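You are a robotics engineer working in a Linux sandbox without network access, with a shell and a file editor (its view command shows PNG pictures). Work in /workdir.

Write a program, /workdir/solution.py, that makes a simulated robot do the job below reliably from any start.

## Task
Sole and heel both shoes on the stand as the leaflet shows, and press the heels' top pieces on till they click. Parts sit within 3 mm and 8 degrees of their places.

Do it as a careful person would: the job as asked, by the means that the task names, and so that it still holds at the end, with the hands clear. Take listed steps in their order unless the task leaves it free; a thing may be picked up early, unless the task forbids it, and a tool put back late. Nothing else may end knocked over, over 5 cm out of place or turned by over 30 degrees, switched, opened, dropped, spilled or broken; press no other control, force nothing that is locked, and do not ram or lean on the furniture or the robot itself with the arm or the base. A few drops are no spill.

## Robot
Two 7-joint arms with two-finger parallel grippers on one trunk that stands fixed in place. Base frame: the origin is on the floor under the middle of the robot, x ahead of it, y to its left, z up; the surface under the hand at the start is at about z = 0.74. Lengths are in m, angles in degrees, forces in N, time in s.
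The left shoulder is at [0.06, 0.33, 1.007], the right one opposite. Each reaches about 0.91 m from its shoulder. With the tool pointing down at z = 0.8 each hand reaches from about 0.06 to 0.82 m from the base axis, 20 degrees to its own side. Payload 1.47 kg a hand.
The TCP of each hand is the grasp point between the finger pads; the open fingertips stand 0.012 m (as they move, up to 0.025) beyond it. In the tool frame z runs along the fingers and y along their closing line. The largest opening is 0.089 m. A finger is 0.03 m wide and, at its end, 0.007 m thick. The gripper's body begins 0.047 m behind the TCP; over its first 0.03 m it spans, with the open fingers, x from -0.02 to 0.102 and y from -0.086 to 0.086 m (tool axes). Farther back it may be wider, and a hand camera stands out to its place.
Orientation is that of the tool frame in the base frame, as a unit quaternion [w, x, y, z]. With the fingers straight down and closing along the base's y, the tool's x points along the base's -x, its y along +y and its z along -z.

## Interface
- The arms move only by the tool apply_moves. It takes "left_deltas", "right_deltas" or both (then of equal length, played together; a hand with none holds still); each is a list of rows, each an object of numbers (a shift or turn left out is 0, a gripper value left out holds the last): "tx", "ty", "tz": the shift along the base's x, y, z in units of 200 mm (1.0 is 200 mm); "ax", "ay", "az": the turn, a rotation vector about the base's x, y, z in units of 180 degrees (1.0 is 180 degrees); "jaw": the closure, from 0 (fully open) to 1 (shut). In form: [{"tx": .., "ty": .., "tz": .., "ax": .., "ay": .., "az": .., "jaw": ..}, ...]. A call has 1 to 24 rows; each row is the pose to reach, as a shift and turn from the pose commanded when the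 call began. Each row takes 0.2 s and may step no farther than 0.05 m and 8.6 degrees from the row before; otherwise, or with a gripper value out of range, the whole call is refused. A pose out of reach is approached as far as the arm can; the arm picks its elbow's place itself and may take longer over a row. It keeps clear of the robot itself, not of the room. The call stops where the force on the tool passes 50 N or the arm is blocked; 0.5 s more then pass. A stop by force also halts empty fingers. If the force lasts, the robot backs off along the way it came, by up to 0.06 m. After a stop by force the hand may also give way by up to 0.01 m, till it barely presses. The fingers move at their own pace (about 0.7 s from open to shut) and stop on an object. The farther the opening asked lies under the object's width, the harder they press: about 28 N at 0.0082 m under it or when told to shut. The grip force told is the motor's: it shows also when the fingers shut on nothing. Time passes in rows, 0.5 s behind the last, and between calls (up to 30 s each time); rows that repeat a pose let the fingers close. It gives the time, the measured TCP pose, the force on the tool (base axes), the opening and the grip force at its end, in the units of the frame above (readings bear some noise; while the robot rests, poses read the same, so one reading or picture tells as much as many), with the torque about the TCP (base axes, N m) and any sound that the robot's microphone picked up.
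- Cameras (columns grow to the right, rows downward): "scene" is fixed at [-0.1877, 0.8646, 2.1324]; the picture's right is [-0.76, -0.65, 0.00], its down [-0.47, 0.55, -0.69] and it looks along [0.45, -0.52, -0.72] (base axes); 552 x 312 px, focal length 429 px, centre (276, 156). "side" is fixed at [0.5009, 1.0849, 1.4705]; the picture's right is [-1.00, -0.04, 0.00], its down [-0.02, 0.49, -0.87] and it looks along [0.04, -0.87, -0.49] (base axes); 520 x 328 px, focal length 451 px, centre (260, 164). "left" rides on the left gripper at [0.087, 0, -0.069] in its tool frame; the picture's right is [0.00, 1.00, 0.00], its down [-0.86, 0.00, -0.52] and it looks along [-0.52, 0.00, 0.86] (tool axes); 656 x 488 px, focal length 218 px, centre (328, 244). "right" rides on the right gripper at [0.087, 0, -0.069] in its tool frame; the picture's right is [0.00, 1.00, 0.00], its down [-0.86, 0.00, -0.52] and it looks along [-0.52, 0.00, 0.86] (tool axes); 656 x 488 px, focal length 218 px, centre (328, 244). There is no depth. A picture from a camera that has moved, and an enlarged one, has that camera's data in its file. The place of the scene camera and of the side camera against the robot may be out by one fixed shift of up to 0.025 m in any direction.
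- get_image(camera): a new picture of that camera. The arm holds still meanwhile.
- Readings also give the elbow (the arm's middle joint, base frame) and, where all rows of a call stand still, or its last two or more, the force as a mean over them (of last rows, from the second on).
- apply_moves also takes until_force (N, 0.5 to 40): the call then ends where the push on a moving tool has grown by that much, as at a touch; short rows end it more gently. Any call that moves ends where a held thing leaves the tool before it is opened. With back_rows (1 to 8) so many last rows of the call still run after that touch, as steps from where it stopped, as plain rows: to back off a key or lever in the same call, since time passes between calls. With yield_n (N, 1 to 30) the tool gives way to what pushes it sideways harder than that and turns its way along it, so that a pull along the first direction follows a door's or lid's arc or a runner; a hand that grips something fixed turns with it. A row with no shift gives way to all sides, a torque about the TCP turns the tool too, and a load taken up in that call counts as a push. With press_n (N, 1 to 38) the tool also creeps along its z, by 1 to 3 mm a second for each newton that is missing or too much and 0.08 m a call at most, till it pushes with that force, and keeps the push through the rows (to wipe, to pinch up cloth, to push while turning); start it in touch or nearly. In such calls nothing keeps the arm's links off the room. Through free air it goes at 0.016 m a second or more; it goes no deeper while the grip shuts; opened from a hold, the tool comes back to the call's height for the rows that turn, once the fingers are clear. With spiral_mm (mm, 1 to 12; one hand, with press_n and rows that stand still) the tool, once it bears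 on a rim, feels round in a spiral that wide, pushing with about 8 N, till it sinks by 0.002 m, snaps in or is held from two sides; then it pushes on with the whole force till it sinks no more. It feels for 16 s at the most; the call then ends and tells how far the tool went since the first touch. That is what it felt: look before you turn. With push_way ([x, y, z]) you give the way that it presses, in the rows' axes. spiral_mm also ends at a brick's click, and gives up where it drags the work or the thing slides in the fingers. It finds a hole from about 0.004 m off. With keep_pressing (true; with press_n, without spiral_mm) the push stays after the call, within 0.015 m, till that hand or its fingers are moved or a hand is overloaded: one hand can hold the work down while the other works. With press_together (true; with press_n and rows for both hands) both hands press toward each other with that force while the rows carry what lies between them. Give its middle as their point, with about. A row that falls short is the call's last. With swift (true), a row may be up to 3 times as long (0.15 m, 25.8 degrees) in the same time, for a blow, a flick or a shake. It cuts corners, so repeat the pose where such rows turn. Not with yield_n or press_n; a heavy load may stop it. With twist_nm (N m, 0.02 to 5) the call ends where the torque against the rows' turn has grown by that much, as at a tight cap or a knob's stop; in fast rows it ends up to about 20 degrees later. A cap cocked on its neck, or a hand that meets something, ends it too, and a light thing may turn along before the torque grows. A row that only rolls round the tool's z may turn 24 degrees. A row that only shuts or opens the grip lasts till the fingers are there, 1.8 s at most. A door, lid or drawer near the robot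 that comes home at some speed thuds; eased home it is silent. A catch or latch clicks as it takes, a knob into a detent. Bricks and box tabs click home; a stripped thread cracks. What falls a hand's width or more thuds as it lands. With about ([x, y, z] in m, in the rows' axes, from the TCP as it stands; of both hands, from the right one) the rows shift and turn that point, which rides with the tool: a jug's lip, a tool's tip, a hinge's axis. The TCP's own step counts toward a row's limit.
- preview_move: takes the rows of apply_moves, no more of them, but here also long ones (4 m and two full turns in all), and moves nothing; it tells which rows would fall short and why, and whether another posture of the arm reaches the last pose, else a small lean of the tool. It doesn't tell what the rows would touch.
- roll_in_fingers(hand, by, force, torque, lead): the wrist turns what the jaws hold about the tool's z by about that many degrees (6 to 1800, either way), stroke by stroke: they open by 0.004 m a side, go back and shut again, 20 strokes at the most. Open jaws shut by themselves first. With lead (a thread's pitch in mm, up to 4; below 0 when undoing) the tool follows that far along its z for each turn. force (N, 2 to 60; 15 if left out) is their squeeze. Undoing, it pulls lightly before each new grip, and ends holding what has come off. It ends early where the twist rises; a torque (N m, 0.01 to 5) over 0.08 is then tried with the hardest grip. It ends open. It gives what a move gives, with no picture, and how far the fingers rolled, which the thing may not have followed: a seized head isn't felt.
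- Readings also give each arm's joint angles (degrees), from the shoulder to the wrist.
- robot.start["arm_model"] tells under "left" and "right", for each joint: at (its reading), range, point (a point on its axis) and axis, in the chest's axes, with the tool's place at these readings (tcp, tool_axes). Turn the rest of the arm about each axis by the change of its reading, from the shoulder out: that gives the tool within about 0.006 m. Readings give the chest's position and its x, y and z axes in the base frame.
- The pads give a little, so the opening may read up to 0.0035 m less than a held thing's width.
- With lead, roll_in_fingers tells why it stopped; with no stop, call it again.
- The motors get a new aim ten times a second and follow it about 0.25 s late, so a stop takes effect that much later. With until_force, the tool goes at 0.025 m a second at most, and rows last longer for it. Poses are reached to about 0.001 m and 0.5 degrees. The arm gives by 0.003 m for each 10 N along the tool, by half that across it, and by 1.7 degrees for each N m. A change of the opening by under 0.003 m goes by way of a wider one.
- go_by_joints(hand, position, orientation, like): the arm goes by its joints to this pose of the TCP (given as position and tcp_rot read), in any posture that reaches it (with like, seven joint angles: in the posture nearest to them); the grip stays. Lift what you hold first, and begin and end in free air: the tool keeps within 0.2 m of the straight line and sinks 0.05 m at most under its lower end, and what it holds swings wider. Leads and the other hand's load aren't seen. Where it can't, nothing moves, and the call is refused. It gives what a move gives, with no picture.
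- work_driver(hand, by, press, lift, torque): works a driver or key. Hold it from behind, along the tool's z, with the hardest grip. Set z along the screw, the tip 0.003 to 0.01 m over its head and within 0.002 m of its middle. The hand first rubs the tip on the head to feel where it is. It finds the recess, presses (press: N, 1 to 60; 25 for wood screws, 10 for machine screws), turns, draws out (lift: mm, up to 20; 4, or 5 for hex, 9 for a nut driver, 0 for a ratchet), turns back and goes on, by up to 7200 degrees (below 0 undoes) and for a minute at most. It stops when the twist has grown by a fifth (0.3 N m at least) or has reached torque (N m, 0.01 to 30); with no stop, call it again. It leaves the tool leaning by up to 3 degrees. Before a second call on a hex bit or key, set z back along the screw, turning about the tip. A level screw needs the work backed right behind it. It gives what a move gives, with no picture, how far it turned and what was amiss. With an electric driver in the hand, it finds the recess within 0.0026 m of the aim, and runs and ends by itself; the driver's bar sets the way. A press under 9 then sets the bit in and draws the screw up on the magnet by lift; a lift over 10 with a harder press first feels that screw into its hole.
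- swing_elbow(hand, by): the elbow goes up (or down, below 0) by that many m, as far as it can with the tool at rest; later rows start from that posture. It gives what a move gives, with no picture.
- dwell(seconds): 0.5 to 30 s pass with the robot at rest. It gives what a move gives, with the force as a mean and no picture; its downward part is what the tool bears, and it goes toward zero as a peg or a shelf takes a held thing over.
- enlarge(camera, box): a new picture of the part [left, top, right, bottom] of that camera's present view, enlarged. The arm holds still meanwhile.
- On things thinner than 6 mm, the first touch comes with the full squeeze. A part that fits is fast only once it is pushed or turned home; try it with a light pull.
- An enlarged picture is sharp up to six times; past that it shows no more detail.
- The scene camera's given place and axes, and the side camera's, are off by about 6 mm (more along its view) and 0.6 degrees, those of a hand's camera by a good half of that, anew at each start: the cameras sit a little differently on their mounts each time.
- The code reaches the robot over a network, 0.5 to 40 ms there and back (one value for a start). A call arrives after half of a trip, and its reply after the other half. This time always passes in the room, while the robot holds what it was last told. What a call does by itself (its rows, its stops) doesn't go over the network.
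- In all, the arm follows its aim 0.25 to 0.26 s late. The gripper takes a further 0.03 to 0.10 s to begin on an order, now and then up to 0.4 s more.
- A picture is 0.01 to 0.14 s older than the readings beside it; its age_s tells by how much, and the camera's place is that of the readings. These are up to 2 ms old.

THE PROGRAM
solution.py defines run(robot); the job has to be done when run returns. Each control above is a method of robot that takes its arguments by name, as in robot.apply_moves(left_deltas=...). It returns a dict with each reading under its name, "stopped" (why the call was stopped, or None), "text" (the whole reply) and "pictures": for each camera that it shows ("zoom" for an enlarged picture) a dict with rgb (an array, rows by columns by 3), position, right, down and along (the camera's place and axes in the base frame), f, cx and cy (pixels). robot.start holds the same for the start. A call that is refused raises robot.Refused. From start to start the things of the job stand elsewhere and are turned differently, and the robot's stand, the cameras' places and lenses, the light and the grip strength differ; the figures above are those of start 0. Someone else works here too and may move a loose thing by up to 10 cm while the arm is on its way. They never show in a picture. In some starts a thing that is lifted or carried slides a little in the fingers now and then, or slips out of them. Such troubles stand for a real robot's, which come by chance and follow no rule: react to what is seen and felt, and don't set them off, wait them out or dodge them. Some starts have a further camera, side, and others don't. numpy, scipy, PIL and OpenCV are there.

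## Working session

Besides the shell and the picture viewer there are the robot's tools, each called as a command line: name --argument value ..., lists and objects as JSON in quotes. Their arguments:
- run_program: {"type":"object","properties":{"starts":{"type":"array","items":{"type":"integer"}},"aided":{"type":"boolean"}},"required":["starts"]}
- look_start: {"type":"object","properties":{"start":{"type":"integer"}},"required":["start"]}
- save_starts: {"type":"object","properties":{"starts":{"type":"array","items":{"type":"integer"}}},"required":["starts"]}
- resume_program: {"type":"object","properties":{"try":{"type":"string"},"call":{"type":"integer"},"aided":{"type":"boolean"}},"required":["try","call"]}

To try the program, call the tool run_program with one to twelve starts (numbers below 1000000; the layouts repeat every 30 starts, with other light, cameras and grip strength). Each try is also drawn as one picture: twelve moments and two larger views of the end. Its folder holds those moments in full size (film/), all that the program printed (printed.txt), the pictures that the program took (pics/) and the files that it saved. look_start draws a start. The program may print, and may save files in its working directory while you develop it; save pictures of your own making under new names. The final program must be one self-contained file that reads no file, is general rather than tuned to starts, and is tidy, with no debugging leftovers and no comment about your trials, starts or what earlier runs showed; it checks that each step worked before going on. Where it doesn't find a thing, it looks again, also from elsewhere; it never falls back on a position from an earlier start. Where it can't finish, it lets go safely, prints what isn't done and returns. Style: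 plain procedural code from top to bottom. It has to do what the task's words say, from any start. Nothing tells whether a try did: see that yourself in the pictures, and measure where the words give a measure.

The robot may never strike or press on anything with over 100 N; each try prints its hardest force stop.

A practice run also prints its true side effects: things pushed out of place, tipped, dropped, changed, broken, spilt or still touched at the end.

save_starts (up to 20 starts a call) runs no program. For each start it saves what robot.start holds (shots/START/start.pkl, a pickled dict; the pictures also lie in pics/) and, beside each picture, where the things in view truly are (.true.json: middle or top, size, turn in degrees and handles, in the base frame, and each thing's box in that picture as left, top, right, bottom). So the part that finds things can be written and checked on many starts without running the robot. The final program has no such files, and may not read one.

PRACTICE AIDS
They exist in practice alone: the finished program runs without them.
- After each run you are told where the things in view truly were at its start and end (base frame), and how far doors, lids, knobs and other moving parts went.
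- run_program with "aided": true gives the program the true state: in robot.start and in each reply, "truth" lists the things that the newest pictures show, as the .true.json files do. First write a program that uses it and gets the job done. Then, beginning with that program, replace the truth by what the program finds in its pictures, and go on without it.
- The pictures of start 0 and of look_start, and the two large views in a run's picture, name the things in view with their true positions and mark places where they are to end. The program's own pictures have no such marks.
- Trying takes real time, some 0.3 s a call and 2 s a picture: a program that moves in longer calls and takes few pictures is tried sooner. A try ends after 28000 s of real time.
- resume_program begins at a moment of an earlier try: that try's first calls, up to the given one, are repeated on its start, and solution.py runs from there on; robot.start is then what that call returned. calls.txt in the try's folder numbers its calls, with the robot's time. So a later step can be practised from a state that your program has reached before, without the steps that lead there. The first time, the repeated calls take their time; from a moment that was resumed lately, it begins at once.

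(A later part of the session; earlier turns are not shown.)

```bash
cd /workdir && cat src/b_robot.py
```

```text
# ---------------------------------------------------------------- moving

def command(arm, control, **arguments):
    try:
        reply = getattr(arm["robot"], control)(**arguments)
    except arm["robot"].Refused:
        return {"stopped": "refused"}
    arm["reading"].update(reply)
    arm["clicked"] |= "snap" in str(reply.get("heard")) or "click" in str(reply.get("heard"))
    return reply


def play(arm, rows, **options):
    return command(arm, "apply_moves", **{arm["hand"] + "_deltas": rows}, **options)


def read(arm, name):
    return arm["reading"][arm["hand"] + "_" + name]


def tool_of(arm):
    w, x, y, z = read(arm, "tcp_rot")
    tool = pose(read(arm, "position"))
    tool[:3, :3] = Rotation.from_quat([x, y, z, w]).as_matrix()
    return tool


def stand_of(arm):
    """The pose of the middle between the two heels, at the height of the table."""
    return arm["shoe"] @ pose((0, -arm["side"] * SHOE_SPACING / 2, -SHOE_HEIGHT))


def pointing(position, yaw=0.0, lean=0.0):
    """The tool pointing down with its camera ahead; lean swings the fingertips forward."""
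    return pose(position, yaw, -lean, 180)


def backed(tool, distance):
    """The tool's pose just clear of a grip, and drawn back along its fingers by this distance."""
    return shifted(tool, z=0.012) @ pose((0, 0, -distance))


def stretch(arm, tool):
    """The distance from the shoulder to the wrist at this pose of the tool."""
    wrist = tool[:3, 3] - 0.247 * tool[:3, 2] - arm["shoulder"]
    along = wrist @ tool[:3, 2]
    return np.hypot(along, np.sqrt(wrist @ wrist - along ** 2) - 0.076)


def within_reach(arm, tool):
    while stretch(arm, tool) > EASY_STRETCH:
        way = arm["shoulder"][:2] - tool[:2, 3]
        tool = shifted(tool, *(0.004 * way / np.linalg.norm(way)))
    return tool


def clearance(arm, tool, opening):
    """How far the hand keeps from the wall, the leaflet and the shoes, and its body from the trays."""
    half = opening / 2
    corners = np.array([(x, half + 0.008, z) for z in (fingertip_reach(opening), -0.015) for x in (-0.015, 0.015)]
                       + [(x, half + 0.0415, z) for x in (-0.02, 0.02) for z in (-0.045, -0.08)]
                       + [(x, 0.055, z) for x in (-0.04, 0.04) for z in (-0.09, -0.15)]
                       + [(0.10, 0.018, -0.058), (0.12, 0.018, -0.09), (-0.06, 0.025, -0.085)]
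                       + [(0.07 * np.cos(a), 0.07 * np.sin(a), -0.25) for a in np.linspace(0, np.pi, 5)])
    x, y, z = carry(np.linalg.inv(stand_of(arm)) @ tool, np.stack([corners, corners * (1, -1, 1)])).T
    slant = np.radians(30)
    leaflet = np.maximum((LEAFLET_X - x) * np.cos(slant) + z * np.sin(slant), y - LEAFLET_END)
    length, flank = np.array(SOLE[:18]).T * MM
    beside = np.abs(y) - SHOE_SPACING / 2 - np.maximum(-np.interp(x, length, flank), 0.034)
    shoes = np.max([beside, length[0] - 0.005 - x, x - length[-1], z - SHOE_HEIGHT - PIN_HEIGHT, 0.035 - z], axis=0)
    return min(leaflet.min(), y.min() - WALL_Y, z[4:].min() - 0.023), shoes.min()


def jaw_for(opening):
    return float(np.clip(1 - opening / FULL_OPENING, 0, 1))


def row_for(shift, turn=(0, 0, 0)):
    return dict(zip(("tx", "ty", "tz", "ax", "ay", "az"), np.r_[np.divide(shift, 0.2), np.divide(turn, 180)].tolist()))


def move(arm, goal, opening=None, speed=0.15, rest=1, force=None):
    """One straight move, then rest rows of standing still; with force it ends at a touch.

    Rows count from the commanded pose, which arm["aim"] follows. Gives why it was stopped, or None.
    """
    start = arm["aim"]
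    shift = goal[:3, 3] - start[:3, 3]
    turn = Rotation.from_matrix(goal[:3, :3] @ start[:3, :3].T).as_rotvec(degrees=True)
    if np.linalg.norm(turn) > 110 or np.linalg.norm(shift) > 0.6:
        middle = pointing(start[:3, 3] + shift / 2, (yaw_of(start) + yaw_of(goal)) / 2, 15)
        return move(arm, middle, opening, speed, 0) or move(arm, goal, opening, speed, rest)
    count = int(min(max(np.linalg.norm(shift) / (0.2 * speed), np.linalg.norm(turn) / 5.5) + 2, 21))
    shares = np.arange(1, count + 1) / count
    shares = np.r_[shares if force else shares ** 2 * (3 - 2 * shares), np.ones(rest)]
    rows = [row_for(share * shift, share * turn) for share in shares]
    if opening is not None:
        rows[0]["jaw"] = jaw_for(opening)
    stopped = play(arm, rows, **({"until_force": force} if force else {}))["stopped"]
    if stopped:
        left = np.clip((goal - tool_of(arm))[:3, 3] @ shift / (shift @ shift + 1e-12), 0, 1)
        goal = nudged(goal, left * difference(goal, start))
    error = difference(goal, tool_of(arm))
    strayed = np.linalg.norm(error[:3]) > 0.004 or np.linalg.norm(error[3:]) > np.radians(2)
    arm["aim"] = nudged(goal, error * (1 if strayed or (stopped and not force) else 0.3))
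    return stopped


def rise(arm, height, opening=None):
    return move(arm, shifted(arm["aim"], z=height), opening, speed=0.05)


def settle(arm, goal, tolerance):
    """Comes down on the goal anew till the tool is this near it along x, y and z (mm), or touches."""
    for attempt in range(5):
        if attempt:
            move(arm, shifted(goal, z=0.004), speed=0.05, rest=0)
        stopped = move(arm, goal, speed=0.012, force=4)
        error = (tool_of(arm) - goal)[:3, 3] / MM
        note("  settle", error, bool(stopped), read(arm, "contact_force"))
        if stopped or (np.abs(error) < tolerance).all():
            break
    return np.linalg.norm(error) < 3


def set_fingers(arm, opening):
    play(arm, [{"jaw": jaw_for(opening)}] * 2)


def travel(arm, goal, opening=None):
    """Goes to the goal by way of a height at which the hand and its load clear the heel pins.

    Fingers close on leaving and open on arriving, so that the hand is at its narrowest on the way.
    """
    start = arm["aim"]
    widening = 0 if opening is None else opening - read(arm, "grip_width")
    if np.abs(difference(start, goal)).max() < 0.005 and abs(widening) < 0.003:
        return None
    height = arm["shoe"][2, 3] + PIN_HEIGHT + 0.055
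    stops = [goal]
    if np.linalg.norm(goal[:2, 3] - start[:2, 3]) > 0.04:
        stops = [within_reach(arm, shifted(end, z=height - end[2, 3])) for end in (start, goal)
                 if end[2, 3] < height - 0.005] + stops
    for stop in stops:
        stopped = move(arm, stop, opening if stop is stops[-1 if widening > 0 else 0] else None,
                       rest=3 if stop is goal else 0)
        if stopped:
            return stopped
    return None


def turn_camera_ahead(arm):
    """Rolls the hand so that its camera is on the far side, where the wrist joint has most room."""
    sense = np.sign(arm["robot"].start["arm_model"][arm["hand"]]["axis"][6][2])
    turn = min(-yaw_of(tool_of(arm)) + np.array([-360, 0, 360]),
               key=lambda angle: abs(read(arm, "joint angles")[6] + sense * angle))
    count = int(abs(turn) / 18) + 1
    play(arm, [row_for((0, 0, 0), (0, 0, turn * (i + 1) / count)) for i in range(count)])
    arm["aim"] = tool_of(arm)


def reset_elbow(arm):
    """Brings a strayed elbow back upright; the right one goes a little inward, away from the wall."""
    twist, joints = -25 * (arm["hand"] == "right"), read(arm, "joint angles")
    if not -20 < joints[2] - twist < 12:
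        x, y, _ = arm["aim"][:3, 3] - arm["shoulder"]
        inward = float(-arm["side"] * np.degrees(np.arctan2(y, x)))
        reply = command(arm, "go_by_joints", hand=arm["hand"], position=read(arm, "position"),
                        orientation=read(arm, "tcp_rot"), like=[inward - twist, 0, twist, 110, 0, 50, inward])
        note("tuck", joints, read(arm, "joint angles"), reply["stopped"])
        arm["aim"] = tool_of(arm)


def stand_off(arm, spot=PART_LOOKOUTS[0]):
    """Goes to look over the table from one of the lookouts."""
    position = (spot[0], arm["shoe"][1, 3] + spot[1] * arm["side"], arm["shoe"][2, 3] + 0.18)
    travel(arm, within_reach(arm, pointing(position, lean=20)), FULL_OPENING)
    reset_elbow(arm)


def fingertips_on(arm, spot, opening=0.0):
    """The tool's pose with its fingertips on a spot, leaning no more than its reach asks."""
    for lean in range(0, 36, 5):
        tool = spot @ pointing((0, 0, 0), lean=lean) @ pose((0.015 if lean else 0, 0, -fingertip_reach(opening)))
        if stretch(arm, shifted(tool, z=0.05)) < EASY_STRETCH:
            break
    return tool


def touch(arm, tool, opening=0.0):
    """Lowers the fingertips gently till they meet something within a few mm of this pose."""
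    return (not travel(arm, shifted(tool, z=0.035), opening) and not move(arm, shifted(tool, z=0.007), speed=0.05)
            and bool(move(arm, shifted(tool, z=-0.007), speed=0.005, force=3)))


# ---------------------------------------------------------------- looking

def look(arm, points=None, margin=0.0):
    """A picture from the hand's camera, enlarged round the given points if there are any."""
    hand, whole = arm["hand"], arm["robot"].start["pictures"][arm["hand"]]
    if points is None:
        picture = command(arm, "get_image", camera=hand)["pictures"][hand]
    else:
        size = np.array(whole["rgb"].shape[1::-1])
        view = {"camera": tool_of(arm) @ arm["camera"], "f": whole["f"], "centre": (whole["cx"], whole["cy"])}
        pixels, depth = project(view, arm["mount"], points)
        border = (margin * whole["f"] / depth)[:, None]
        low, high = (pixels - border).min(0).clip(0, size), (pixels + border).max(0).clip(0, size)
        half = size * np.clip(((high - low) / size).max(), 0.2, 0.95) / 2
        middle = np.clip((low + high) / 2, half, size - half)
        box = np.round(np.r_[middle - half, middle + half]).astype(int).tolist()
        picture = command(arm, "enlarge", camera=hand, box=box)["pictures"]["zoom"]
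    return make_view(picture, arm["camera"], read(arm, "grip_width"))


def look_at(arm, shape, placed, margin):
    return look(arm, carry(placed, shape["rim"]), margin)


def best_fit(arm, view, shape, starts, leeway):
    """The best of the fits from these starts, with a near and a far reach; earlier ones are favoured."""
    best = (starts[0], 0.0)
    for start in starts:
        for reaches in ((2, 2, 1.5, 1, 1, 0.7), (5, 4, 3, 2, 1.5, 1, 0.7)):
            placed, _, (share,) = fit([view], arm["mount"], shape, start, reaches, leeway)
            if share > best[1] + 0.02:
                best = (placed, share)
            if best[1] > 0.93:
                return best
    return best


def refine(arm, view, shape, guess):
    """The pose near the guess that fits best, level or tilted, and the share of the outline it explains."""
    level = pose(guess[:3, 3], yaw_of(guess))
    placed, share = best_fit(arm, view, shape, [level], (20, 20, 20, 0.05, 0.05, 30))
    if share < 0.9:
        starts = [guess] + [level @ pose(pitch=a, roll=b) for a, b in ((15, 0), (-15, 0), (0, 15), (0, -15))]
        tilted, tilted_share = best_fit(arm, view, shape, starts, (20, 20, 20, 15, 15, 30))
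        if tilted_share > share + 0.1:
            placed, share = tilted, tilted_share
    _, tints = face_tints(view, arm["mount"], shape, placed)
    coloured = tints is not None and colour_misfit(np.median(tints, axis=0), shape["name"]) < 1.1
    return placed, share if coloured else 0.0


def measure(arm, shape, guess, margin):
    """A close look at a thing that lies within the margin of the guess; a wide margin is searched.

    Gives a sighting: the share of the outline that was seen, the face that is up, and its pose.
    """
    view, best = look_at(arm, shape, guess, margin), (0.0, shape, guess)
    for face in (shape, shape["underside"]) if shape["name"] == "cork filler" else (shape,):
        area = (guess[2, 3], guess[:2, 3], 0.02, 0.02)
        for start in candidates(view, arm["mount"], face, *area) if margin > 0.02 else [guess]:
            if best[0] < (0.65 if shape["name"] in ("shoe", "outsole") else 0.9):
                placed, share = refine(arm, view, face, start)
                best = max(best, (share, face, placed), key=share_of)
    if shape["name"] == "top piece" and not shows_tread(view, arm["mount"], best[2]):
        best = (best[0], shape["underside"], best[2])
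    note("measure" if margin < 0.02 else "identify", best[2], best[0], "UNDERSIDE" * best[1]["upside_down"])
    return best


def share_of(sighting):
    return sighting[0]


def search(arm, shape, areas, enough, misled=()):
    """The best sighting of the thing in these areas. Those at places that misled before count less."""
    view, tried, best = look(arm), [], (0.0, shape, None)
    for area in areas:
        for guess in candidates(view, arm["mount"], shape, *area) if best[0] < enough else []:
            spot = carry(guess, shape["rim"]).mean(0)
            if best[0] < enough and all(np.linalg.norm(spot - other) > 0.02 for other in tried):
                tried.append(spot)
                share, face, placed = measure(arm, shape, guess, 0.025)
                share -= 0.15 * sum(np.linalg.norm((placed - other)[:2, 3]) < 0.02 for other in misled)
                best = max(best, (share, face, placed), key=share_of)
    return best


def find_shoe(arm):
    """Finds this hand's shoe, and the camera's true place on the hand from several views of it."""
    shoe = arm["shapes"]["shoe"]
    for spot in SHOE_LOOKOUTS:
        stand_off(arm, spot)
        areas = [(arm["shoe"][2, 3] + z, arm["shoe"][:2, 3], 0.25, 0.25) for z in (0, 0.02, -0.02)]
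        share, _, placed = search(arm, shoe, areas, 0.5)
        if share < 0.5:
            continue
        placed, views = pose(placed[:3, 3], yaw_of(placed)), []
        for x, height, yaw, lean in CALIBRATION_VIEWS:
            move(arm, within_reach(arm, placed @ pointing((x, 0, height), yaw, lean)), rest=3)
            views.append(look_at(arm, shoe, placed, 0.015))
        placed, mount, shares = fit(views, arm["mount"], shoe, placed, (8, 8, 5, 3, 2, 1),
                                    (20, 20, 20, 0.03, 0.03, 30), calibrate=True)
        note("first", placed, np.round(mount[:3] / MM, 2), np.round(np.degrees(mount[3:]), 2), np.round(shares, 2))
        # Pictures leave the height least sure, so it is felt on the floor of the recess.
        tool = fingertips_on(arm, placed @ pose((0.13, 0, -RECESS_DEPTH)))
        if sorted(shares)[1] > 0.55 and touch(arm, tool):
            placed = shifted(placed, z=(tool_of(arm) - tool)[2, 3])
            arm["shoe"], arm["mount"], shares = fit(views, mount, shoe, placed, (2, 1, 1, 0.7),
                                                    (20, 20, 0.01, 0.03, 0.03, 30), calibrate=True)
            note("shoe", arm["shoe"], np.round(arm["mount"][:3] / MM, 2), np.round(np.degrees(arm["mount"][3:]), 2), np.round(shares, 2))
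            return True
    return False


def find_part(arm, shape, lookouts, misled):
    """Looks for a part on this hand's side of the table, then on its shoe. Gives the best sighting."""
    x, y, z = arm["shoe"][:3, 3] + (0, 0, shape["thickness"])
< truncated lines 315-341 >
...rn min(shape["grips"][grip[0]][1] + 0.012, FULL_OPENING)


def stretch_at_seat(arm, shape, grip):
    return stretch(arm, shifted(tool_on(shape, arm["shoe"] @ shape["seat"], grip), z=0.04))


def can_fit(arm, shape, placed, grip):
    """Whether a part that is taken so can go straight to the shoe."""
    return (grip[:2] == (0, 0) and grip[2] >= (20 if shape["name"] == "cork filler" else -10) and grip[2] < 40
            and not shape["upside_down"] and slope_of(placed) < 6 and stretch_at_seat(arm, shape, grip) < FULL_STRETCH)


def choose_grip(arm, shape, placed, failed):
    """The best grip that is within reach and keeps the hand clear of the room, or None."""
    costs = {}
    for grip in itertools.product(range(len(shape["grips"])), (0, 180), range(-30, 52, 2)):
        tool, direct = tool_on(shape, placed, grip), can_fit(arm, shape, placed, grip)
        need = max(stretch(arm, backed(tool, 0.02)), stretch_at_seat(arm, shape, grip) if direct else 0)
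        if abs(yaw_of(tool)) > 110 or need > FULL_STRETCH:
            continue
        way = [tool] + [shifted(backed(tool, back), z=z) for back, z in ((0.03, 0), (0.07, 0), (0.07, 0.06))]
        room, shoes = np.min([clearance(arm, stop, opening_for(shape, grip)) for stop in way], axis=0)
        gap = room if placed[2, 3] > arm["shoe"][2, 3] - 0.01 else min(room, shoes)
        if gap > -0.002:
            costs[grip] = (10 * (not direct) + 12 * failed.count(grip[0]) + 300 * max(need - EASY_STRETCH, 0)
                           + 200 * max(0.015 - gap, 0) + abs(grip[2]) / 20 + abs(yaw_of(tool)) / 90, gap, need)
    if costs:
        note("plan", min(costs, key=costs.get), np.round(min(costs.values()), 3).tolist(), len(costs))
    return min(costs, key=costs.get, default=None)


def is_holding(arm):
    return read(arm, "grip_width") > 0.004 and read(arm, "finger_force") > 5


def close_in(arm, shape, face, placed, grip):
    """Brings the open hand just over the part in two steps, looking each time. Gives the last sighting."""
    best = (0.0, face, placed)
    if not travel(arm, within_reach(arm, backed(tool_on(face, placed, grip), 0.068)), opening_for(face, grip)):
        best = measure(arm, shape, placed, 0.015)
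    share, face, seen = best
    if share < 0.6 or np.linalg.norm((seen - placed)[:2, 3]) > 0.02:
        return 0.0, face, placed
    stopped = move(arm, backed(tool_on(face, seen, grip), 0.02), rest=3)
    share, _, nearer = measure(arm, shape, seen, 0.008)
    if stopped or share < 0.4 or np.linalg.norm((nearer - seen)[:2, 3]) > 0.005:
        move(arm, within_reach(arm, backed(tool_on(face, seen, grip), 0.068)))
        return 0.0, face, placed
    return (share, face, nearer) if share > 0.6 else best


def pick(arm, shape, placed, grip):
    """Takes up the part under the hand. Gives the tool's pose at the grip, or None if that failed."""
    width, goal = shape["grips"][grip[0]][1], tool_on(shape, placed, grip)
    if not move(arm, backed(goal, 0), speed=0.025, force=4):
        settle(arm, goal, (2, 2, 0.8 if shape["name"] in STEPS[:2] else 1.2))
    # The fingertips may have landed on the table, a rail or a neighbour; it does if they overlap the part.
    if (tool_of(arm) - goal)[2, 3] < GRIP_DEPTHS.get(shape["name"], 0.009) - 0.002:
        play(arm, [{"jaw": jaw_for(gap)} for gap in (width - 0.002, 0, 0)])
    tool = tool_of(arm)
    note("grip", width, read(arm, "grip_width"), read(arm, "finger_force"), read(arm, "contact_force"), (tool - goal)[:3, 3] / MM, read(arm, "joint angles"))
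    gripped = abs(read(arm, "grip_width") - width) < (0.0015 if can_fit(arm, shape, placed, grip) else 0.005)
    if not gripped:
        set_fingers(arm, opening_for(shape, grip))
    rise(arm, 0.012)
    move(arm, within_reach(arm, backed(tool, 0.068)), rest=0)
    return tool if gripped else None


def free_spot(arm):
    return carry(stand_of(arm), np.array([FREE_X, 0.04 * arm["side"], 0]))


def lay_aside(arm, shape, placed, tool):
    """Lays the held part on the bare table: pointing ahead, or crosswise if it is to be turned over."""
    ends = (90, -90) if shape["upside_down"] else (0,)
    yaw = min((wrapped(yaw_of(tool) - yaw_of(placed) + end) for end in ends), key=abs)
    turn = pose(free_spot(arm), np.clip(yaw, -95, 95) - yaw_of(tool))
    goal = turn @ shifted(tool, *-placed[:3, 3])
    goal = shifted(goal, z=free_spot(arm)[2] - lowest_fingertip(goal, read(arm, "grip_width")))
    travel(arm, shifted(goal, z=0.04))
    if is_holding(arm):
        stopped = move(arm, goal, speed=0.02, force=4)
        note("laid", stopped, (tool_of(arm) - goal)[:3, 3] / MM, goal, read(arm, "joint angles"))
        set_fingers(arm, read(arm, "grip_width") + 0.02)
        rise(arm, 0.03)


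def turning_grip(arm, shape, placed):
    """The grip to turn a part over with, if it lies upside down and crosswise on the bare table."""
    if shape["upside_down"] and np.linalg.norm((placed[:3, 3] - free_spot(arm))[:2]) < 0.03:
        for turn in (0, 180):
            if abs(wrapped(yaw_of(placed) + turn + 90 * arm["side"])) < 25:
                return 0, turn, -36
    return None


def turn_over(arm):
    """Swings the held part past upright, low over the table, and lets it topple onto its other face."""
    goal = pointing(free_spot(arm) + (0, 0, 0.048), -90 * arm["side"], 76)
    if not move(arm, shifted(goal, z=0.06)):
        stopped = move(arm, goal, speed=0.025, force=4)
        note("over", stopped, tool_of(arm), read(arm, "joint angles"), read(arm, "elbow"), read(arm, "contact_force"))
        set_fingers(arm, FULL_OPENING)
        move(arm, backed(arm["aim"], 0.05), speed=0.05)
    move(arm, pointing(arm["aim"][:3, 3] + (0, 0, 0.12), yaw_of(goal), 20))


# ---------------------------------------------------------------- placing

def lowest_fingertip(tool, opening):
    reach = fingertip_reach(opening)
    return carry(tool, np.array([(x, y * opening, reach) for x in (-0.015, 0.015) for y in (-0.5, 0.5)]))[:, 2].min()


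def see_in_hand(arm, shape, held):
    """Measures how the part sits in the fingers. Gives None if it isn't seen there."""
    tool = tool_of(arm)
    view = look_at(arm, shape, tool @ held, 0.015)
    starts = [tool @ pose((x, 0, z), pitch=pitch) @ held
              for x, z in ((0, 0), (-0.008, 0), (0.008, 0), (0, 0.006)) for pitch in (0, -12, 12)]
    placed, share = best_fit(arm, view, shape, starts[:1], (8, 5, 4, 3, 3, 8))
    if share < 0.8:
        placed, share = best_fit(arm, view, shape, [placed] + starts, (10, 5, 8, 5, 10, 8))
    change = difference(tool @ held, placed)
    note("in hand", np.round(change[:3] / MM, 2), np.round(np.degrees(change[3:]), 2), share, read(arm, "grip_width"), placed)
    return np.linalg.inv(tool) @ placed if share > 0.6 else None


def entry_heights(shape):
    """How far over its seat the part's underside meets the pins, the pegs or the welt."""
    underside = shape["seat"][2, 3] - shape["thickness"]
    tips = {"shank": [PEG_HEIGHT], "cork filler": [0.0], "outsole": [PIN_HEIGHT, PEG_HEIGHT]}
    return [tip - underside for tip in tips.get(shape["name"], [PIN_HEIGHT])]


def lower(arm, shape, goal):
    """Lowers the held part over its pins or into its recess. Tells whether it went in."""
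    last = max(arm["shoe"][2, 3] + 0.0005 - lowest_fingertip(goal, read(arm, "grip_width")), -0.001)
    for entry in entry_heights(shape):
        if move(arm, shifted(goal, z=max(entry, last) + 0.004), speed=0.02, force=6):
            note("  early stop", (tool_of(arm) - goal)[:3, 3] / MM, read(arm, "contact_force"))
            return False
        if shape["name"] == "cork filler":
            return settle(arm, shifted(goal, z=last), (0.9, 0.45, 0.8)) and is_holding(arm)
        stopped = move(arm, shifted(goal, z=max(entry - 0.007, last)), speed=0.006, force=6)
        note("  enter", bool(stopped), (tool_of(arm) - goal)[:3, 3] / MM, read(arm, "contact_force"), read(arm, "moment"))
        if not is_holding(arm) or (stopped and (tool_of(arm) - goal)[2, 3] > max(entry - 0.0035, last + 0.0025)):
            return False
    if (arm["aim"] - goal)[2, 3] > last + 0.0015:
        stopped = move(arm, shifted(goal, z=last), speed=0.015, force=10)
        note("  set", bool(stopped), (tool_of(arm) - goal)[:3, 3] / MM, read(arm, "contact_force"))
    return True


def place(arm, shape, held):
    """Carries the held part to the shoe and lets it go once it has gone in."""
    seat = arm["shoe"] @ shape["seat"]
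    for _ in range(5):
        stopped = travel(arm, shifted(seat @ np.linalg.inv(held), z=entry_heights(shape)[0] + 0.015))
        note("travel", stopped, read(arm, "joint angles"))
        seen = see_in_hand(arm, shape, held) if is_holding(arm) else None
        if seen is None or slope_of(seat @ np.linalg.inv(seen)) < 135:
            return
        moved, held = np.abs(difference(held, seen) / np.repeat([0.004, 0.07], 3)).max() > 1, seen
        if not moved and not stopped and lower(arm, shape, seat @ np.linalg.inv(held)):
            set_fingers(arm, read(arm, "grip_width") + 0.012)
            rise(arm, 0.02)
            return


def inspect(arm, shape):
    """The pose of the part on the shoe, or None if it isn't seen there from two heights."""
    seat = arm["shoe"] @ shape["seat"]
    for more in (0, 0.04):
        height = max(0.04, PIN_HEIGHT + 0.015 - shape["seat"][2, 3]) + more
        travel(arm, within_reach(arm, shifted(fingertips_on(arm, seat), z=height)))
        set_fingers(arm, FULL_OPENING)
        share, face, placed = measure(arm, shape, seat, 0.012)
        if share > 0.6 and face is shape:
            change = difference(seat, placed)
            note("check", np.round(change[:3] / MM, 2), np.round(np.degrees(change[3:]), 2))
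            return placed
    return None


def is_seated(arm, shape, placed):
    seat = arm["shoe"] @ shape["seat"]
    errors = carry(placed, shape["rim"]) - carry(seat, shape["rim"])
    return np.linalg.norm((placed - seat)[:2, 3]) < 0.0025 and np.abs(errors[:, 2]).max() < 0.002


def ease_in(arm, shape, placed):
    """Helps a part down that hangs: the cork is pushed off the rim, others are pressed lightly."""
    seat = arm["shoe"] @ shape["seat"]
    if shape["name"] == "cork filler":
        downhill = np.r_[placed[:2, 2], 0] / (np.linalg.norm(placed[:2, 2]) + 1e-9)
        rim = carry(placed, shape["rim"])
        edge = np.r_[rim[np.argmin(rim @ downhill), :2], seat[2, 3] + 0.0015]
        start = fingertips_on(arm, pose(edge - 0.014 * downhill, yaw_of(arm["shoe"])))
        travel(arm, shifted(start, z=0.02), 0)
        if settle(arm, start, (2, 2, 0.6)):
            stopped = move(arm, shifted(start, *(0.017 * downhill)), speed=0.008, force=4)
            note("swept", downhill, bool(stopped), (tool_of(arm) - start)[:3, 3] / MM, read(arm, "contact_force"))
    else:
        opening = 0.022
        spot = pose(placed[:3, 3], yaw_of(arm["shoe"]))
        if shape["name"] == "outsole":
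            spot = pose(carry(placed @ np.linalg.inv(shape["seat"]), np.array([0.0, 0, shape["seat"][2, 3]])))
        if touch(arm, fingertips_on(arm, spot, opening), opening):
            move(arm, shifted(arm["aim"], z=-0.04), speed=0.01, force=8)
    rise(arm, 0.02)


def press_home(arm, shape, placed):
    """Presses on the top piece with the shut fingertips, harder each time till it has clicked."""
    tool = fingertips_on(arm, pose(placed[:3, 3], yaw_of(arm["shoe"])))
    if touch(arm, tool):
        for force in (12, 24, 36):
            play(arm, [{}] * 6, press_n=force, push_way=[0, 0, -1])
            note("press", force, (tool_of(arm) - tool)[:3, 3] / MM, read(arm, "contact_force"), arm["clicked"])
            if arm["clicked"]:
                break
        arm["aim"] = tool_of(arm)
    rise(arm, 0.03)


def finish(arm, shape):
    """Checks the part on the shoe and helps it home if need be. Tells whether it is seated."""
    pressed = False
    for helps_left in (3, 2, 1, 0):
        placed = inspect(arm, shape)
        if placed is None or np.linalg.norm((placed - arm["shoe"] @ shape["seat"])[:2, 3]) > 0.01:
            return False
        if is_seated(arm, shape, placed) and (shape["name"] != "top piece" or (pressed and arm["clicked"])):
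            return True
        if helps_left:
            (press_home if shape["name"] == "top piece" else ease_in)(arm, shape, placed)
            pressed = True
    return False


def fit_part(arm, shape):
    """Brings one part to its seat on the shoe. Tells whether it is there.

    A part that lies awkwardly, as after a slip, is first laid on the bare table and taken anew.
    """
    lookouts, misled, failed, arm["clicked"] = PART_LOOKOUTS, [], [], False
    for _ in range(14):
        share, face, placed = find_part(arm, shape, lookouts, misled)
        if share < 0.45:
            return False
        turning = turning_grip(arm, face, placed)
        grip = turning or choose_grip(arm, face, placed, failed)
        share, face, placed = close_in(arm, shape, face, placed, grip) if grip else (0, face, placed)
        if not share:
            note("MISLED", grip)
            misled.append(placed)
            continue
        tool = pick(arm, face, placed, grip)
        if tool is None:
            note("NOT PICKED")
            failed.append(grip[0])
            continue
        lookouts, misled, failed = PART_LOOKOUTS[::-1], [], []
        if turning and face["upside_down"]:
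            turn_over(arm)
        elif can_fit(arm, face, placed, grip):
            place(arm, shape, np.linalg.inv(tool) @ placed)
            if not is_holding(arm):
                if finish(arm, shape):
                    return True
                lookouts = PART_LOOKOUTS
            note("NOT PLACED", is_holding(arm))
        if is_holding(arm):
            lay_aside(arm, face, placed, tool)
    return False


def make_arm(robot, hand, reading):
    start = robot.start
    arm = {"robot": robot, "reading": reading, "hand": hand, "side": 1 if hand == "left" else -1,
           "clicked": False, "shapes": make_shapes(hand), "mount": np.zeros(6),
           "shoe": pose((0.57, 0, TABLE_Z + SHOE_HEIGHT)),
           "shoulder": np.add(start["chest position"], start["arm_model"][hand]["point"][0])}
    arm["aim"] = tool_of(arm)
    arm["camera"] = np.linalg.inv(arm["aim"]) @ camera_of(start["pictures"][hand])
    return arm


def run(robot):
    reading = dict(robot.start)
    arms = [make_arm(robot, hand, reading) for hand in HANDS]
    for arm in arms:
        turn_camera_ahead(arm)
    stand_off(arms[1])
    to_do = [(arm, name) for name in ("shoe",) + STEPS for arm in arms]
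    while to_do:
        arm, name = to_do[0]
        note("=====", arm["hand"], name)
        done = find_shoe(arm) if name == "shoe" else fit_part(arm, arm["shapes"][name])
        stand_off(arm)
        if not done:
            note("FAILED", arm["hand"], name)
            if name == "shoe":
                return
        to_do.pop(0)
```

```bash
cd /workdir && cat src/z_dev.py src/x_flip.py src/x_test.py
```

```text
import pickle as _pickle, time as _time
_LOG = []
_STATE = {"n": 0, "t": 0, "lines": [], "drops": 0}
_DROP = __DROP__
_PARTS = __PARTS__


def note(*items):
    out = []
    if isinstance(items[0], str) and items[0] == "=====":
        _STATE["part"] = items[2]
        _STATE["drops"] = 0
    for item in items:
        if isinstance(item, np.ndarray) and item.shape == (4, 4):
            e = Rotation.from_matrix(item[:3, :3]).as_euler("ZYX", degrees=True)
            out.append("[%.1f %.1f %.1f | %.1f %.1f %.1f]" % (*(item[:3, 3] * 1000), *e))
        elif isinstance(item, np.ndarray):
            out.append(str(np.round(item, 2).tolist()))
        elif isinstance(item, float):
            out.append("%.4g" % item)
        else:
            out.append(str(item))
    line = " ".join(["#%d %.0fs" % (_STATE["n"], _STATE["t"])] + out)
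    _STATE["lines"].append(line)
    if "FAILED" in line or "leant" in line:
        print(line[:150])
    _LOG.append(("note", _STATE["n"], items))


_command, _run, _place, _fit_part = command, run, place, fit_part


def command(arm, control, **arguments):
    reply = _command(arm, control, **arguments)
    if "text" not in reply:
        note("REFUSED", control, str(arguments)[:300])
        return reply
    _STATE["n"] += 1
    _STATE["t"] = reply.get("time_s", _STATE["t"])
    slim = {k: v for k, v in reply.items() if k != "pictures"}
    slim["pictures"] = {c: {k: (cv2.imencode(".png", v)[1] if k == "rgb" else v) for k, v in p.items()}
                        for c, p in reply.get("pictures", {}).items()}
    _LOG.append(("call", _STATE["n"], arm["hand"], control, arguments, slim))
    if "truth" in reply and control in ("enlarge", "get_image"):
        cam = np.array(list(reply["pictures"].values())[0]["position"])
        tr = reply["truth"]
        tr = tr["things"] if isinstance(tr, dict) else tr
        key = _STATE.get("part", "xx").split()[0].replace("top", "top piece")
        tr = [t for t in tr if key in t["name"] and ("foot" not in t["name"] or arm["hand"] in t["name"])
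              and (t["centre"][1] - arm["shoe"][1, 3]) * arm["side"] > -0.1]
        for t in tr:
            note("   truth", t["name"], t["centre"], t["yaw"], t["tilt"], t["foot_top_z"])
    known = ("time_s", "left", "right", "chest")
    extra = [l for l in reply["text"].splitlines() if not l.startswith(known) and "times;" not in l and l != "taken" and "changed by as much" not in l and not l.startswith(("stops so far", "hardest press"))]
    if extra:
        note("TEXT", extra)
    return reply


def place(arm, shape, held):
    rng = _STATE["rng"]
    if _STATE["drops"] or rng.random() >= _DROP:
        return _place(arm, shape, held)
    _STATE["drops"] += 1
    start = within_reach(arm, shifted(arm["aim"], z=rng.uniform(0.90, 0.976) - arm["aim"][2, 3]))
    seat = arm["shoe"] @ shape["seat"]
    share = rng.uniform(0.05, 0.3 if shape["name"] == "outsole" else 0.5)
    goal = shifted(start, *((seat - start)[:2, 3] * share))
    big = 12 if shape["name"] == "outsole" else 35
    goal = goal @ pose(yaw=rng.uniform(-big, big), pitch=rng.uniform(0, big * 1.3))
    move(arm, start)
    move(arm, within_reach(arm, goal))
    set_fingers(arm, read(arm, "grip_width") + 0.02)
    note("TEST DROP")


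def fit_part(arm, shape):
    return _fit_part(arm, shape) if shape["name"] in _PARTS else True


def run(robot):
    _STATE["rng"] = np.random.default_rng(int(robot.start["pictures"]["left"]["rgb"].astype(int).sum()))
    _LOG.append(("cams", {h: make_arm(robot, h, dict(robot.start))["camera"] for h in HANDS}))
    try:
        _run(robot)
    finally:
        _pickle.dump(_LOG, open("log.pkl", "wb"))
        open("notes.txt", "w").write("\n".join(_STATE["lines"]) + "\n")
        print("cpu %.0f" % _time.process_time(), "elbow", min(e[5]["right_elbow"][1] for e in _LOG[4:] if e[0] == "call" and "right_elbow" in e[5]))


_dropping = place


def place(arm, shape, held):
    if _STATE["drops"] or "underside" not in shape or _STATE["rng"].random() > 0.35:
        return _dropping(arm, shape, held)
    _STATE["drops"] += 1
    fake = dict(shape, upside_down=True)
    tool = tool_of(arm)
    lay_aside(arm, fake, tool @ held, tool)
    share, face, placed = find_part(arm, shape, PART_LOOKOUTS[::-1], [])
    grip = turning_grip(arm, fake, placed)
    note("TEST FLIP", grip)
    if grip:
        share, face, placed = close_in(arm, shape, face, placed, grip)
        if share and pick(arm, shape, placed, grip) is not None:
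            turn_over(arm)
    note("TEST FLIP END")
    stand_off(arm, PART_LOOKOUTS[-1])
from scipy.optimize import least_squares


def arm_motion(model, joints):
    motion = np.eye(4)
    for point, axis, at, angle in zip(model["point"], model["axis"], model["at"], joints):
        turned = nudged(pose(point), np.r_[0, 0, 0, np.multiply(axis, np.radians(angle - at))])
        motion = motion @ turned @ pose(np.negative(point))
    return motion


def _run(robot):
    reading = dict(robot.start)
    arms = [make_arm(robot, hand, reading) for hand in HANDS]
    for arm in arms:
        turn_camera_ahead(arm)
    move(arms[0], pointing((0.6, 0.35, 1.05), 0, 20))
    arm = arms[1]
    def show(label):
        print(label, np.round(read(arm, "joint angles")).astype(int).tolist(), _STATE["t"], np.round(difference(arm["aim"], tool_of(arm))[:3] / MM, 1))
    def twist(t):
        model, joints = robot.start["arm_model"]["right"], np.array(read(arm, "joint angles"))
        here = arm_motion(model, joints)
        like = least_squares(lambda q: np.r_[difference(here, arm_motion(model, q)), 0.01 * (q[2] - t)], joints).x
        r = command(arm, "go_by_joints", hand="right", position=read(arm, "position"), orientation=read(arm, "tcp_rot"), like=like.tolist())
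        show("  %g %s" % (t, np.round(like).astype(int).tolist()))
    for p in ((0.60, -0.315, 1.05), (0.70, -0.315, 1.0), (0.50, -0.25, 0.976)):
        move(arm, pointing(p, 0, 20))
        for t in (20, 10, 5, 0, -10, 0):
            twist(t)
```

```bash
cd /workdir && sed -n 310,345p src/b_robot.py; cat t34.py t35.py t11.py t21.py lg.py tl.py nv.sh; ls runs | tail -40
```

```text
def find_part(arm, shape, lookouts, misled):
    """Looks for a part on this hand's side of the table, then on its shoe. Gives the best sighting."""
    x, y, z = arm["shoe"][:3, 3] + (0, 0, shape["thickness"])
    table = [(z - SHOE_HEIGHT + rest, (x + 0.03, y + 0.25 * arm["side"]), 0.38, 0.35) for rest in (0.012, 0.0, 0.024)]
    shoe = [(z + rest, (x + 0.085, y), 0.13, 0.045) for rest in (0.005, 0.025, 0.045)]
    best = (0.0, shape, None)
    for areas, spot in [(table, spot) for spot in lookouts] + [(shoe, spot) for spot in SHOE_LOOKOUTS]:
        if best[0] < 0.72:
            stand_off(arm, spot)
            best = max(best, search(arm, shape, areas, 0.72, misled), key=share_of)
    if shape["name"] == "shank" and best[0] and abs(yaw_of(best[2])) > 90:
        return best[0], shape, best[2] @ pose(yaw=180)
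    return best


# ---------------------------------------------------------------- picking

def tool_on(shape, placed, grip):
    """The tool's pose for a grip (its number, a half turn or none, the lean) on a part at this pose."""
    number, turn, lean = grip
    frame, width = shape["grips"][number]
    frame = placed @ frame
    slant = np.sin(np.radians(lean))
    depth = GRIP_DEPTHS.get(shape["name"], 0.009) + abs(frame[2, 1]) * width / 2
    tips = pointing((0.025 * slant, 0, 0.015 * abs(slant) - depth), lean=lean)
    return pose(frame[:3, 3], yaw_of(frame) + turn) @ tips @ pose((0, 0, -fingertip_reach(width)))


def opening_for(shape, grip):
    return min(shape["grips"][grip[0]][1] + 0.012, FULL_OPENING)


def stretch_at_seat(arm, shape, grip):
    return stretch(arm, shifted(tool_on(shape, arm["shoe"] @ shape["seat"], grip), z=0.04))
import pickle,sys,numpy as np
from lg import *
from t21 import chain
for d in sys.argv[1:]:
    st=pickle.load(open('shots/%d/start.pkl'%(int(d.split('start')[1])%30),'rb'))
    L=pickle.load(open('runs/%s/log.pkl'%d,'rb'))
    sh=[e[2][1] for e in L if e[0]=='note' and isinstance(e[2][0],str) and e[2][0]=='shoe'][1]
    wall=sh[1,3]+0.06-0.508; last=-99; part=''
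    for e in L:
        if e[0]=='note' and isinstance(e[2][0],str) and e[2][0]=='=====': part=e[2][2]
        if e[0]=='call' and 'leant' in e[5]['text']:
            _,n,h,c,a,r=e
            if n-last>6:
                ch=chain(st,'right',r['right_joint angles']); el,a4=ch[3]; wr=ch[4][0]
                print(d[-7:],n,part,c[:5],'wall %.3f'%wall,pp(toolr(r,'right')@pose(roll=180)),np.round(r['right_joint angles']).astype(int).tolist(),'elb',np.round(el,3),'a4',np.round(a4,2),'wr',np.round(wr,3))
            last=n
import sys,re
for d in sys.argv[1:]:
    L=[l for l in open('runs/%s/notes.txt'%d) if '   truth' not in l]
    blocks=[]
    for l in L:
        if '=====' in l: blocks.append([l])
        elif blocks: blocks[-1].append(l)
    out=[]
    for b in blocks:
        t=''.join(b); name=b[0].split('===== ')[1].strip()
        fl=''.join(k[0]*min(t.count(k[1]),15) for k in (('D','TEST DROP'),('F','TEST FLIP END'),('s','left the tool'),('m','MISLED'),('p','NOT PICKED'),('n','NOT PLACED'),('l','laid'),('o',' over '),('w','swept'),('X','FAILED')))
        if 'leant' in t: fl+='W'
        if fl: out.append('%s %s%s:%s'%(b[0].split()[0],name[0].upper(),name.split()[1][:3],fl))
    print(d,' | '.join(out))
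import pickle,sys,numpy as np
from lg import *
d,a0,a1=sys.argv[1],int(sys.argv[2]),int(sys.argv[3])
L=pickle.load(open('runs/%s/log.pkl'%d,'rb'))
for e in L:
    if e[0]=='call' and a0<=e[1]<=a1:
        _,n,h,c,a,r=e
        if c not in('apply_moves','swing_elbow','go_by_joints'): print(n,c); continue
        rows=a.get(h+'_deltas',[{}]); l=rows[-1]
        T=toolr(r,h)@pose(roll=180)
        print(n,h,c[:5],a.get('until_force'),len(rows),np.round([l.get(k,0)*200 for k in('tx','ty','tz')],1),np.round([l.get(k,0)*180 for k in('ax','ay','az')]),'->',pp(T),r[h+'_contact_force'],r[h+'_grip_width'],r[h+'_joint angles'],'elb',np.round(r[h+'_elbow'],2),str(r['stopped'])[:60])
import pickle,sys,numpy as np,glob
from lg import *
def chain(start,hand,q):
    m=start['arm_model'][hand]; T=np.eye(4); out=[]
    for p,a,at,v in zip(m['point'],m['axis'],m['at'],q):
        p=np.array(p);a=np.array(a)
        out.append((carry(T,p)+start['chest position'],T[:3,:3]@a))
        S=np.eye(4); S[:3,:3]=Rotation.from_rotvec(a*np.radians(v-at)).as_matrix(); S[:3,3]=p-S[:3,:3]@p
        T=T@S
    return out
if __name__=='__main__':
  d=sys.argv[1]; st=pickle.load(open('shots/%d/start.pkl'%(int(d.split('start')[1])%30),'rb'))
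  L=pickle.load(open('runs/%s/log.pkl'%d,'rb'))
  for e in L:
    if e[0]=='call' and e[2]=='right' and e[3]!='enlarge' and e[3]!='get_image':
        _,n,h,c,a,r=e
        if r['right_position'][1]>-0.2: continue
        if not int(sys.argv[2])<=n<=int(sys.argv[3]): continue
        ch=chain(st,'right',r['right_joint angles'])
        el,a4=ch[3]; wr=ch[4][0]
        print(n,c[:5],np.round(r['right_position'],3),r['right_joint angles'],'elb',np.round(el,3),'a4',np.round(a4,2),'wr',np.round(wr,3),'bulge %.3f'%(el-0.12*a4)[1], 'CONTACT' if 'leant' in r['text'] else '')
import sys,time,json,pickle; sys.path.insert(0,'src')
import numpy as np, cv2
from tl import *
exec(open('src/a_vision.py').read())
def pp(T):
    e=Rotation.from_matrix(T[:3,:3]).as_euler('ZYX',degrees=True); return '%.1f %.1f %.1f | %.2f %.2f %.2f'%(*(T[:3,3]*1000),*e)
SH={h:make_shapes(h) for h in HANDS}
def toolr(r,h):
    w,x,y,z=r[h+'_tcp_rot']; T=pose(r[h+'_position']); T[:3,:3]=Rotation.from_quat([x,y,z,w]).as_matrix(); return T
def load(run):
    import glob
    d=glob.glob('runs/%03d_*'%run)[0] if isinstance(run,int) else 'runs/'+run
    L=pickle.load(open(d+'/log.pkl','rb')); views={}; last={}; notes=[]; calls={}
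    cams={}
    for e in L:
        if e[0]=='note': notes.append(e[1:]); continue
        if e[0]=='cams': cams=e[1]; continue
        _,n,h,c,a,r=e; last.update(r); calls[n]=(h,c,a,r)
        for k,p in r['pictures'].items():
            p=dict(p); p['rgb']=cv2.imdecode(p['rgb'],1)
            cam=cams.get(h)
            if cam is None: cam=np.linalg.inv(toolr(last,h))@camera_of(p)
            v=make_view(p,cam,last[h+'_grip_width']); v['hand']=h; v['rgb']=p['rgb']; v['read']=toolr(last,h); views[n]=v
    return views,notes,calls
def draw(v,mount,shape,T,gain=1.2):
    im=np.clip(v['rgb']*gain,0,255).astype(np.uint8).copy()
    e=find_edges(v,mount,shape,T,MM)
    if e is None: return im
    m=misses(v,mount,T,e); uv=project(v,mount,carry(T,e[0]))[0]
    for p,a,w,s in zip(uv,m,e[4],e[3]): cv2.circle(im,(int(p[0]*16),int(p[1]*16)),20,(0,255,0) if w>0 and abs(a)<max(0.4e-3,.7*s) else (255,0,0) if w>0 else (0,0,255),-1,cv2.LINE_AA,4)
    return im
def mounts(notes):
    M=[n[1] for n in notes if isinstance(n[1][0],str) and n[1][0]=='shoe']
    return {h:(np.r_[m[2]*1e-3,np.radians(m[3])],m[1]) for h,m in zip(HANDS,M[-2:])}
import pickle,cv2,numpy as np
def mont(ims,f,labels=None,cols=3,size=(656,488)):
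    ims=[cv2.resize(np.ascontiguousarray(i[:,:,::-1]),size,interpolation=cv2.INTER_AREA) for i in ims]
    for k,i in zip(labels or [],ims): cv2.putText(i,str(k),(5,20),0,0.6,(0,255,255),2)
    while len(ims)%cols: ims.append(ims[0]*0)
    cv2.imwrite(f,np.vstack([np.hstack(ims[i:i+cols]) for i in range(0,len(ims),cols)]))
COL=[(255,60,60),(60,200,60),(80,120,255),(230,200,0),(220,60,220),(0,220,220),(255,255,255)]*5
def plot(series,xr,yr,size=(900,280)):
    im=np.zeros((size[1],size[0],3),np.uint8)
    for y in np.linspace(*yr,5): cv2.line(im,(0,int((yr[1]-y)/(yr[1]-yr[0])*size[1])),(size[0],int((yr[1]-y)/(yr[1]-yr[0])*size[1])),(70,70,70),1)
    for x in range(int(xr[0]),int(xr[1]),30): cv2.putText(im,str(x),(int((x-xr[0])/(xr[1]-xr[0])*size[0]),size[1]-3),0,.4,(200,200,200))
    for c,(X,Y) in zip(COL,series):
        for x,y in zip(X,Y): cv2.circle(im,(int((x-xr[0])/(xr[1]-xr[0])*size[0]),int((yr[1]-y)/(yr[1]-yr[0])*size[1])),2,c,-1)
    return im
# nv.sh RUN from to
awk -v a=$2 -v b=$3 '{n=substr($1,2)+0} n>=a && n<=b' runs/$1/notes.txt | awk '/   truth/{k=$0; sub(/^[^ ]+ [^ ]+/,"",k); if(k==last) next; last=k} {print}' | grep -v " tuck \| settle " | sed 's/; the commanded pose.*\(got\|one\)//; s/ heel / /; s/-0\.0\b/0/g; s/\.0\b//g' | cut -c1-${4:-150}
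003_start6
004_start6
005_start6
006_start6
007_start6
008_start6
009_start6
010_start6
011_start6
012_start6
013_start6
014_start6
015_start6
016_start6
017_start6
018_start1
018_start2
018_start3
018_start5
019_start1
019_start10
019_start2
019_start3
019_start5
019_start7
019_start8
019_start9
020_start2
020_start9
021_start0
021_start11
021_start12
021_start13
021_start14
021_start15
021_start16
021_start4
022_start0
023_start0
```

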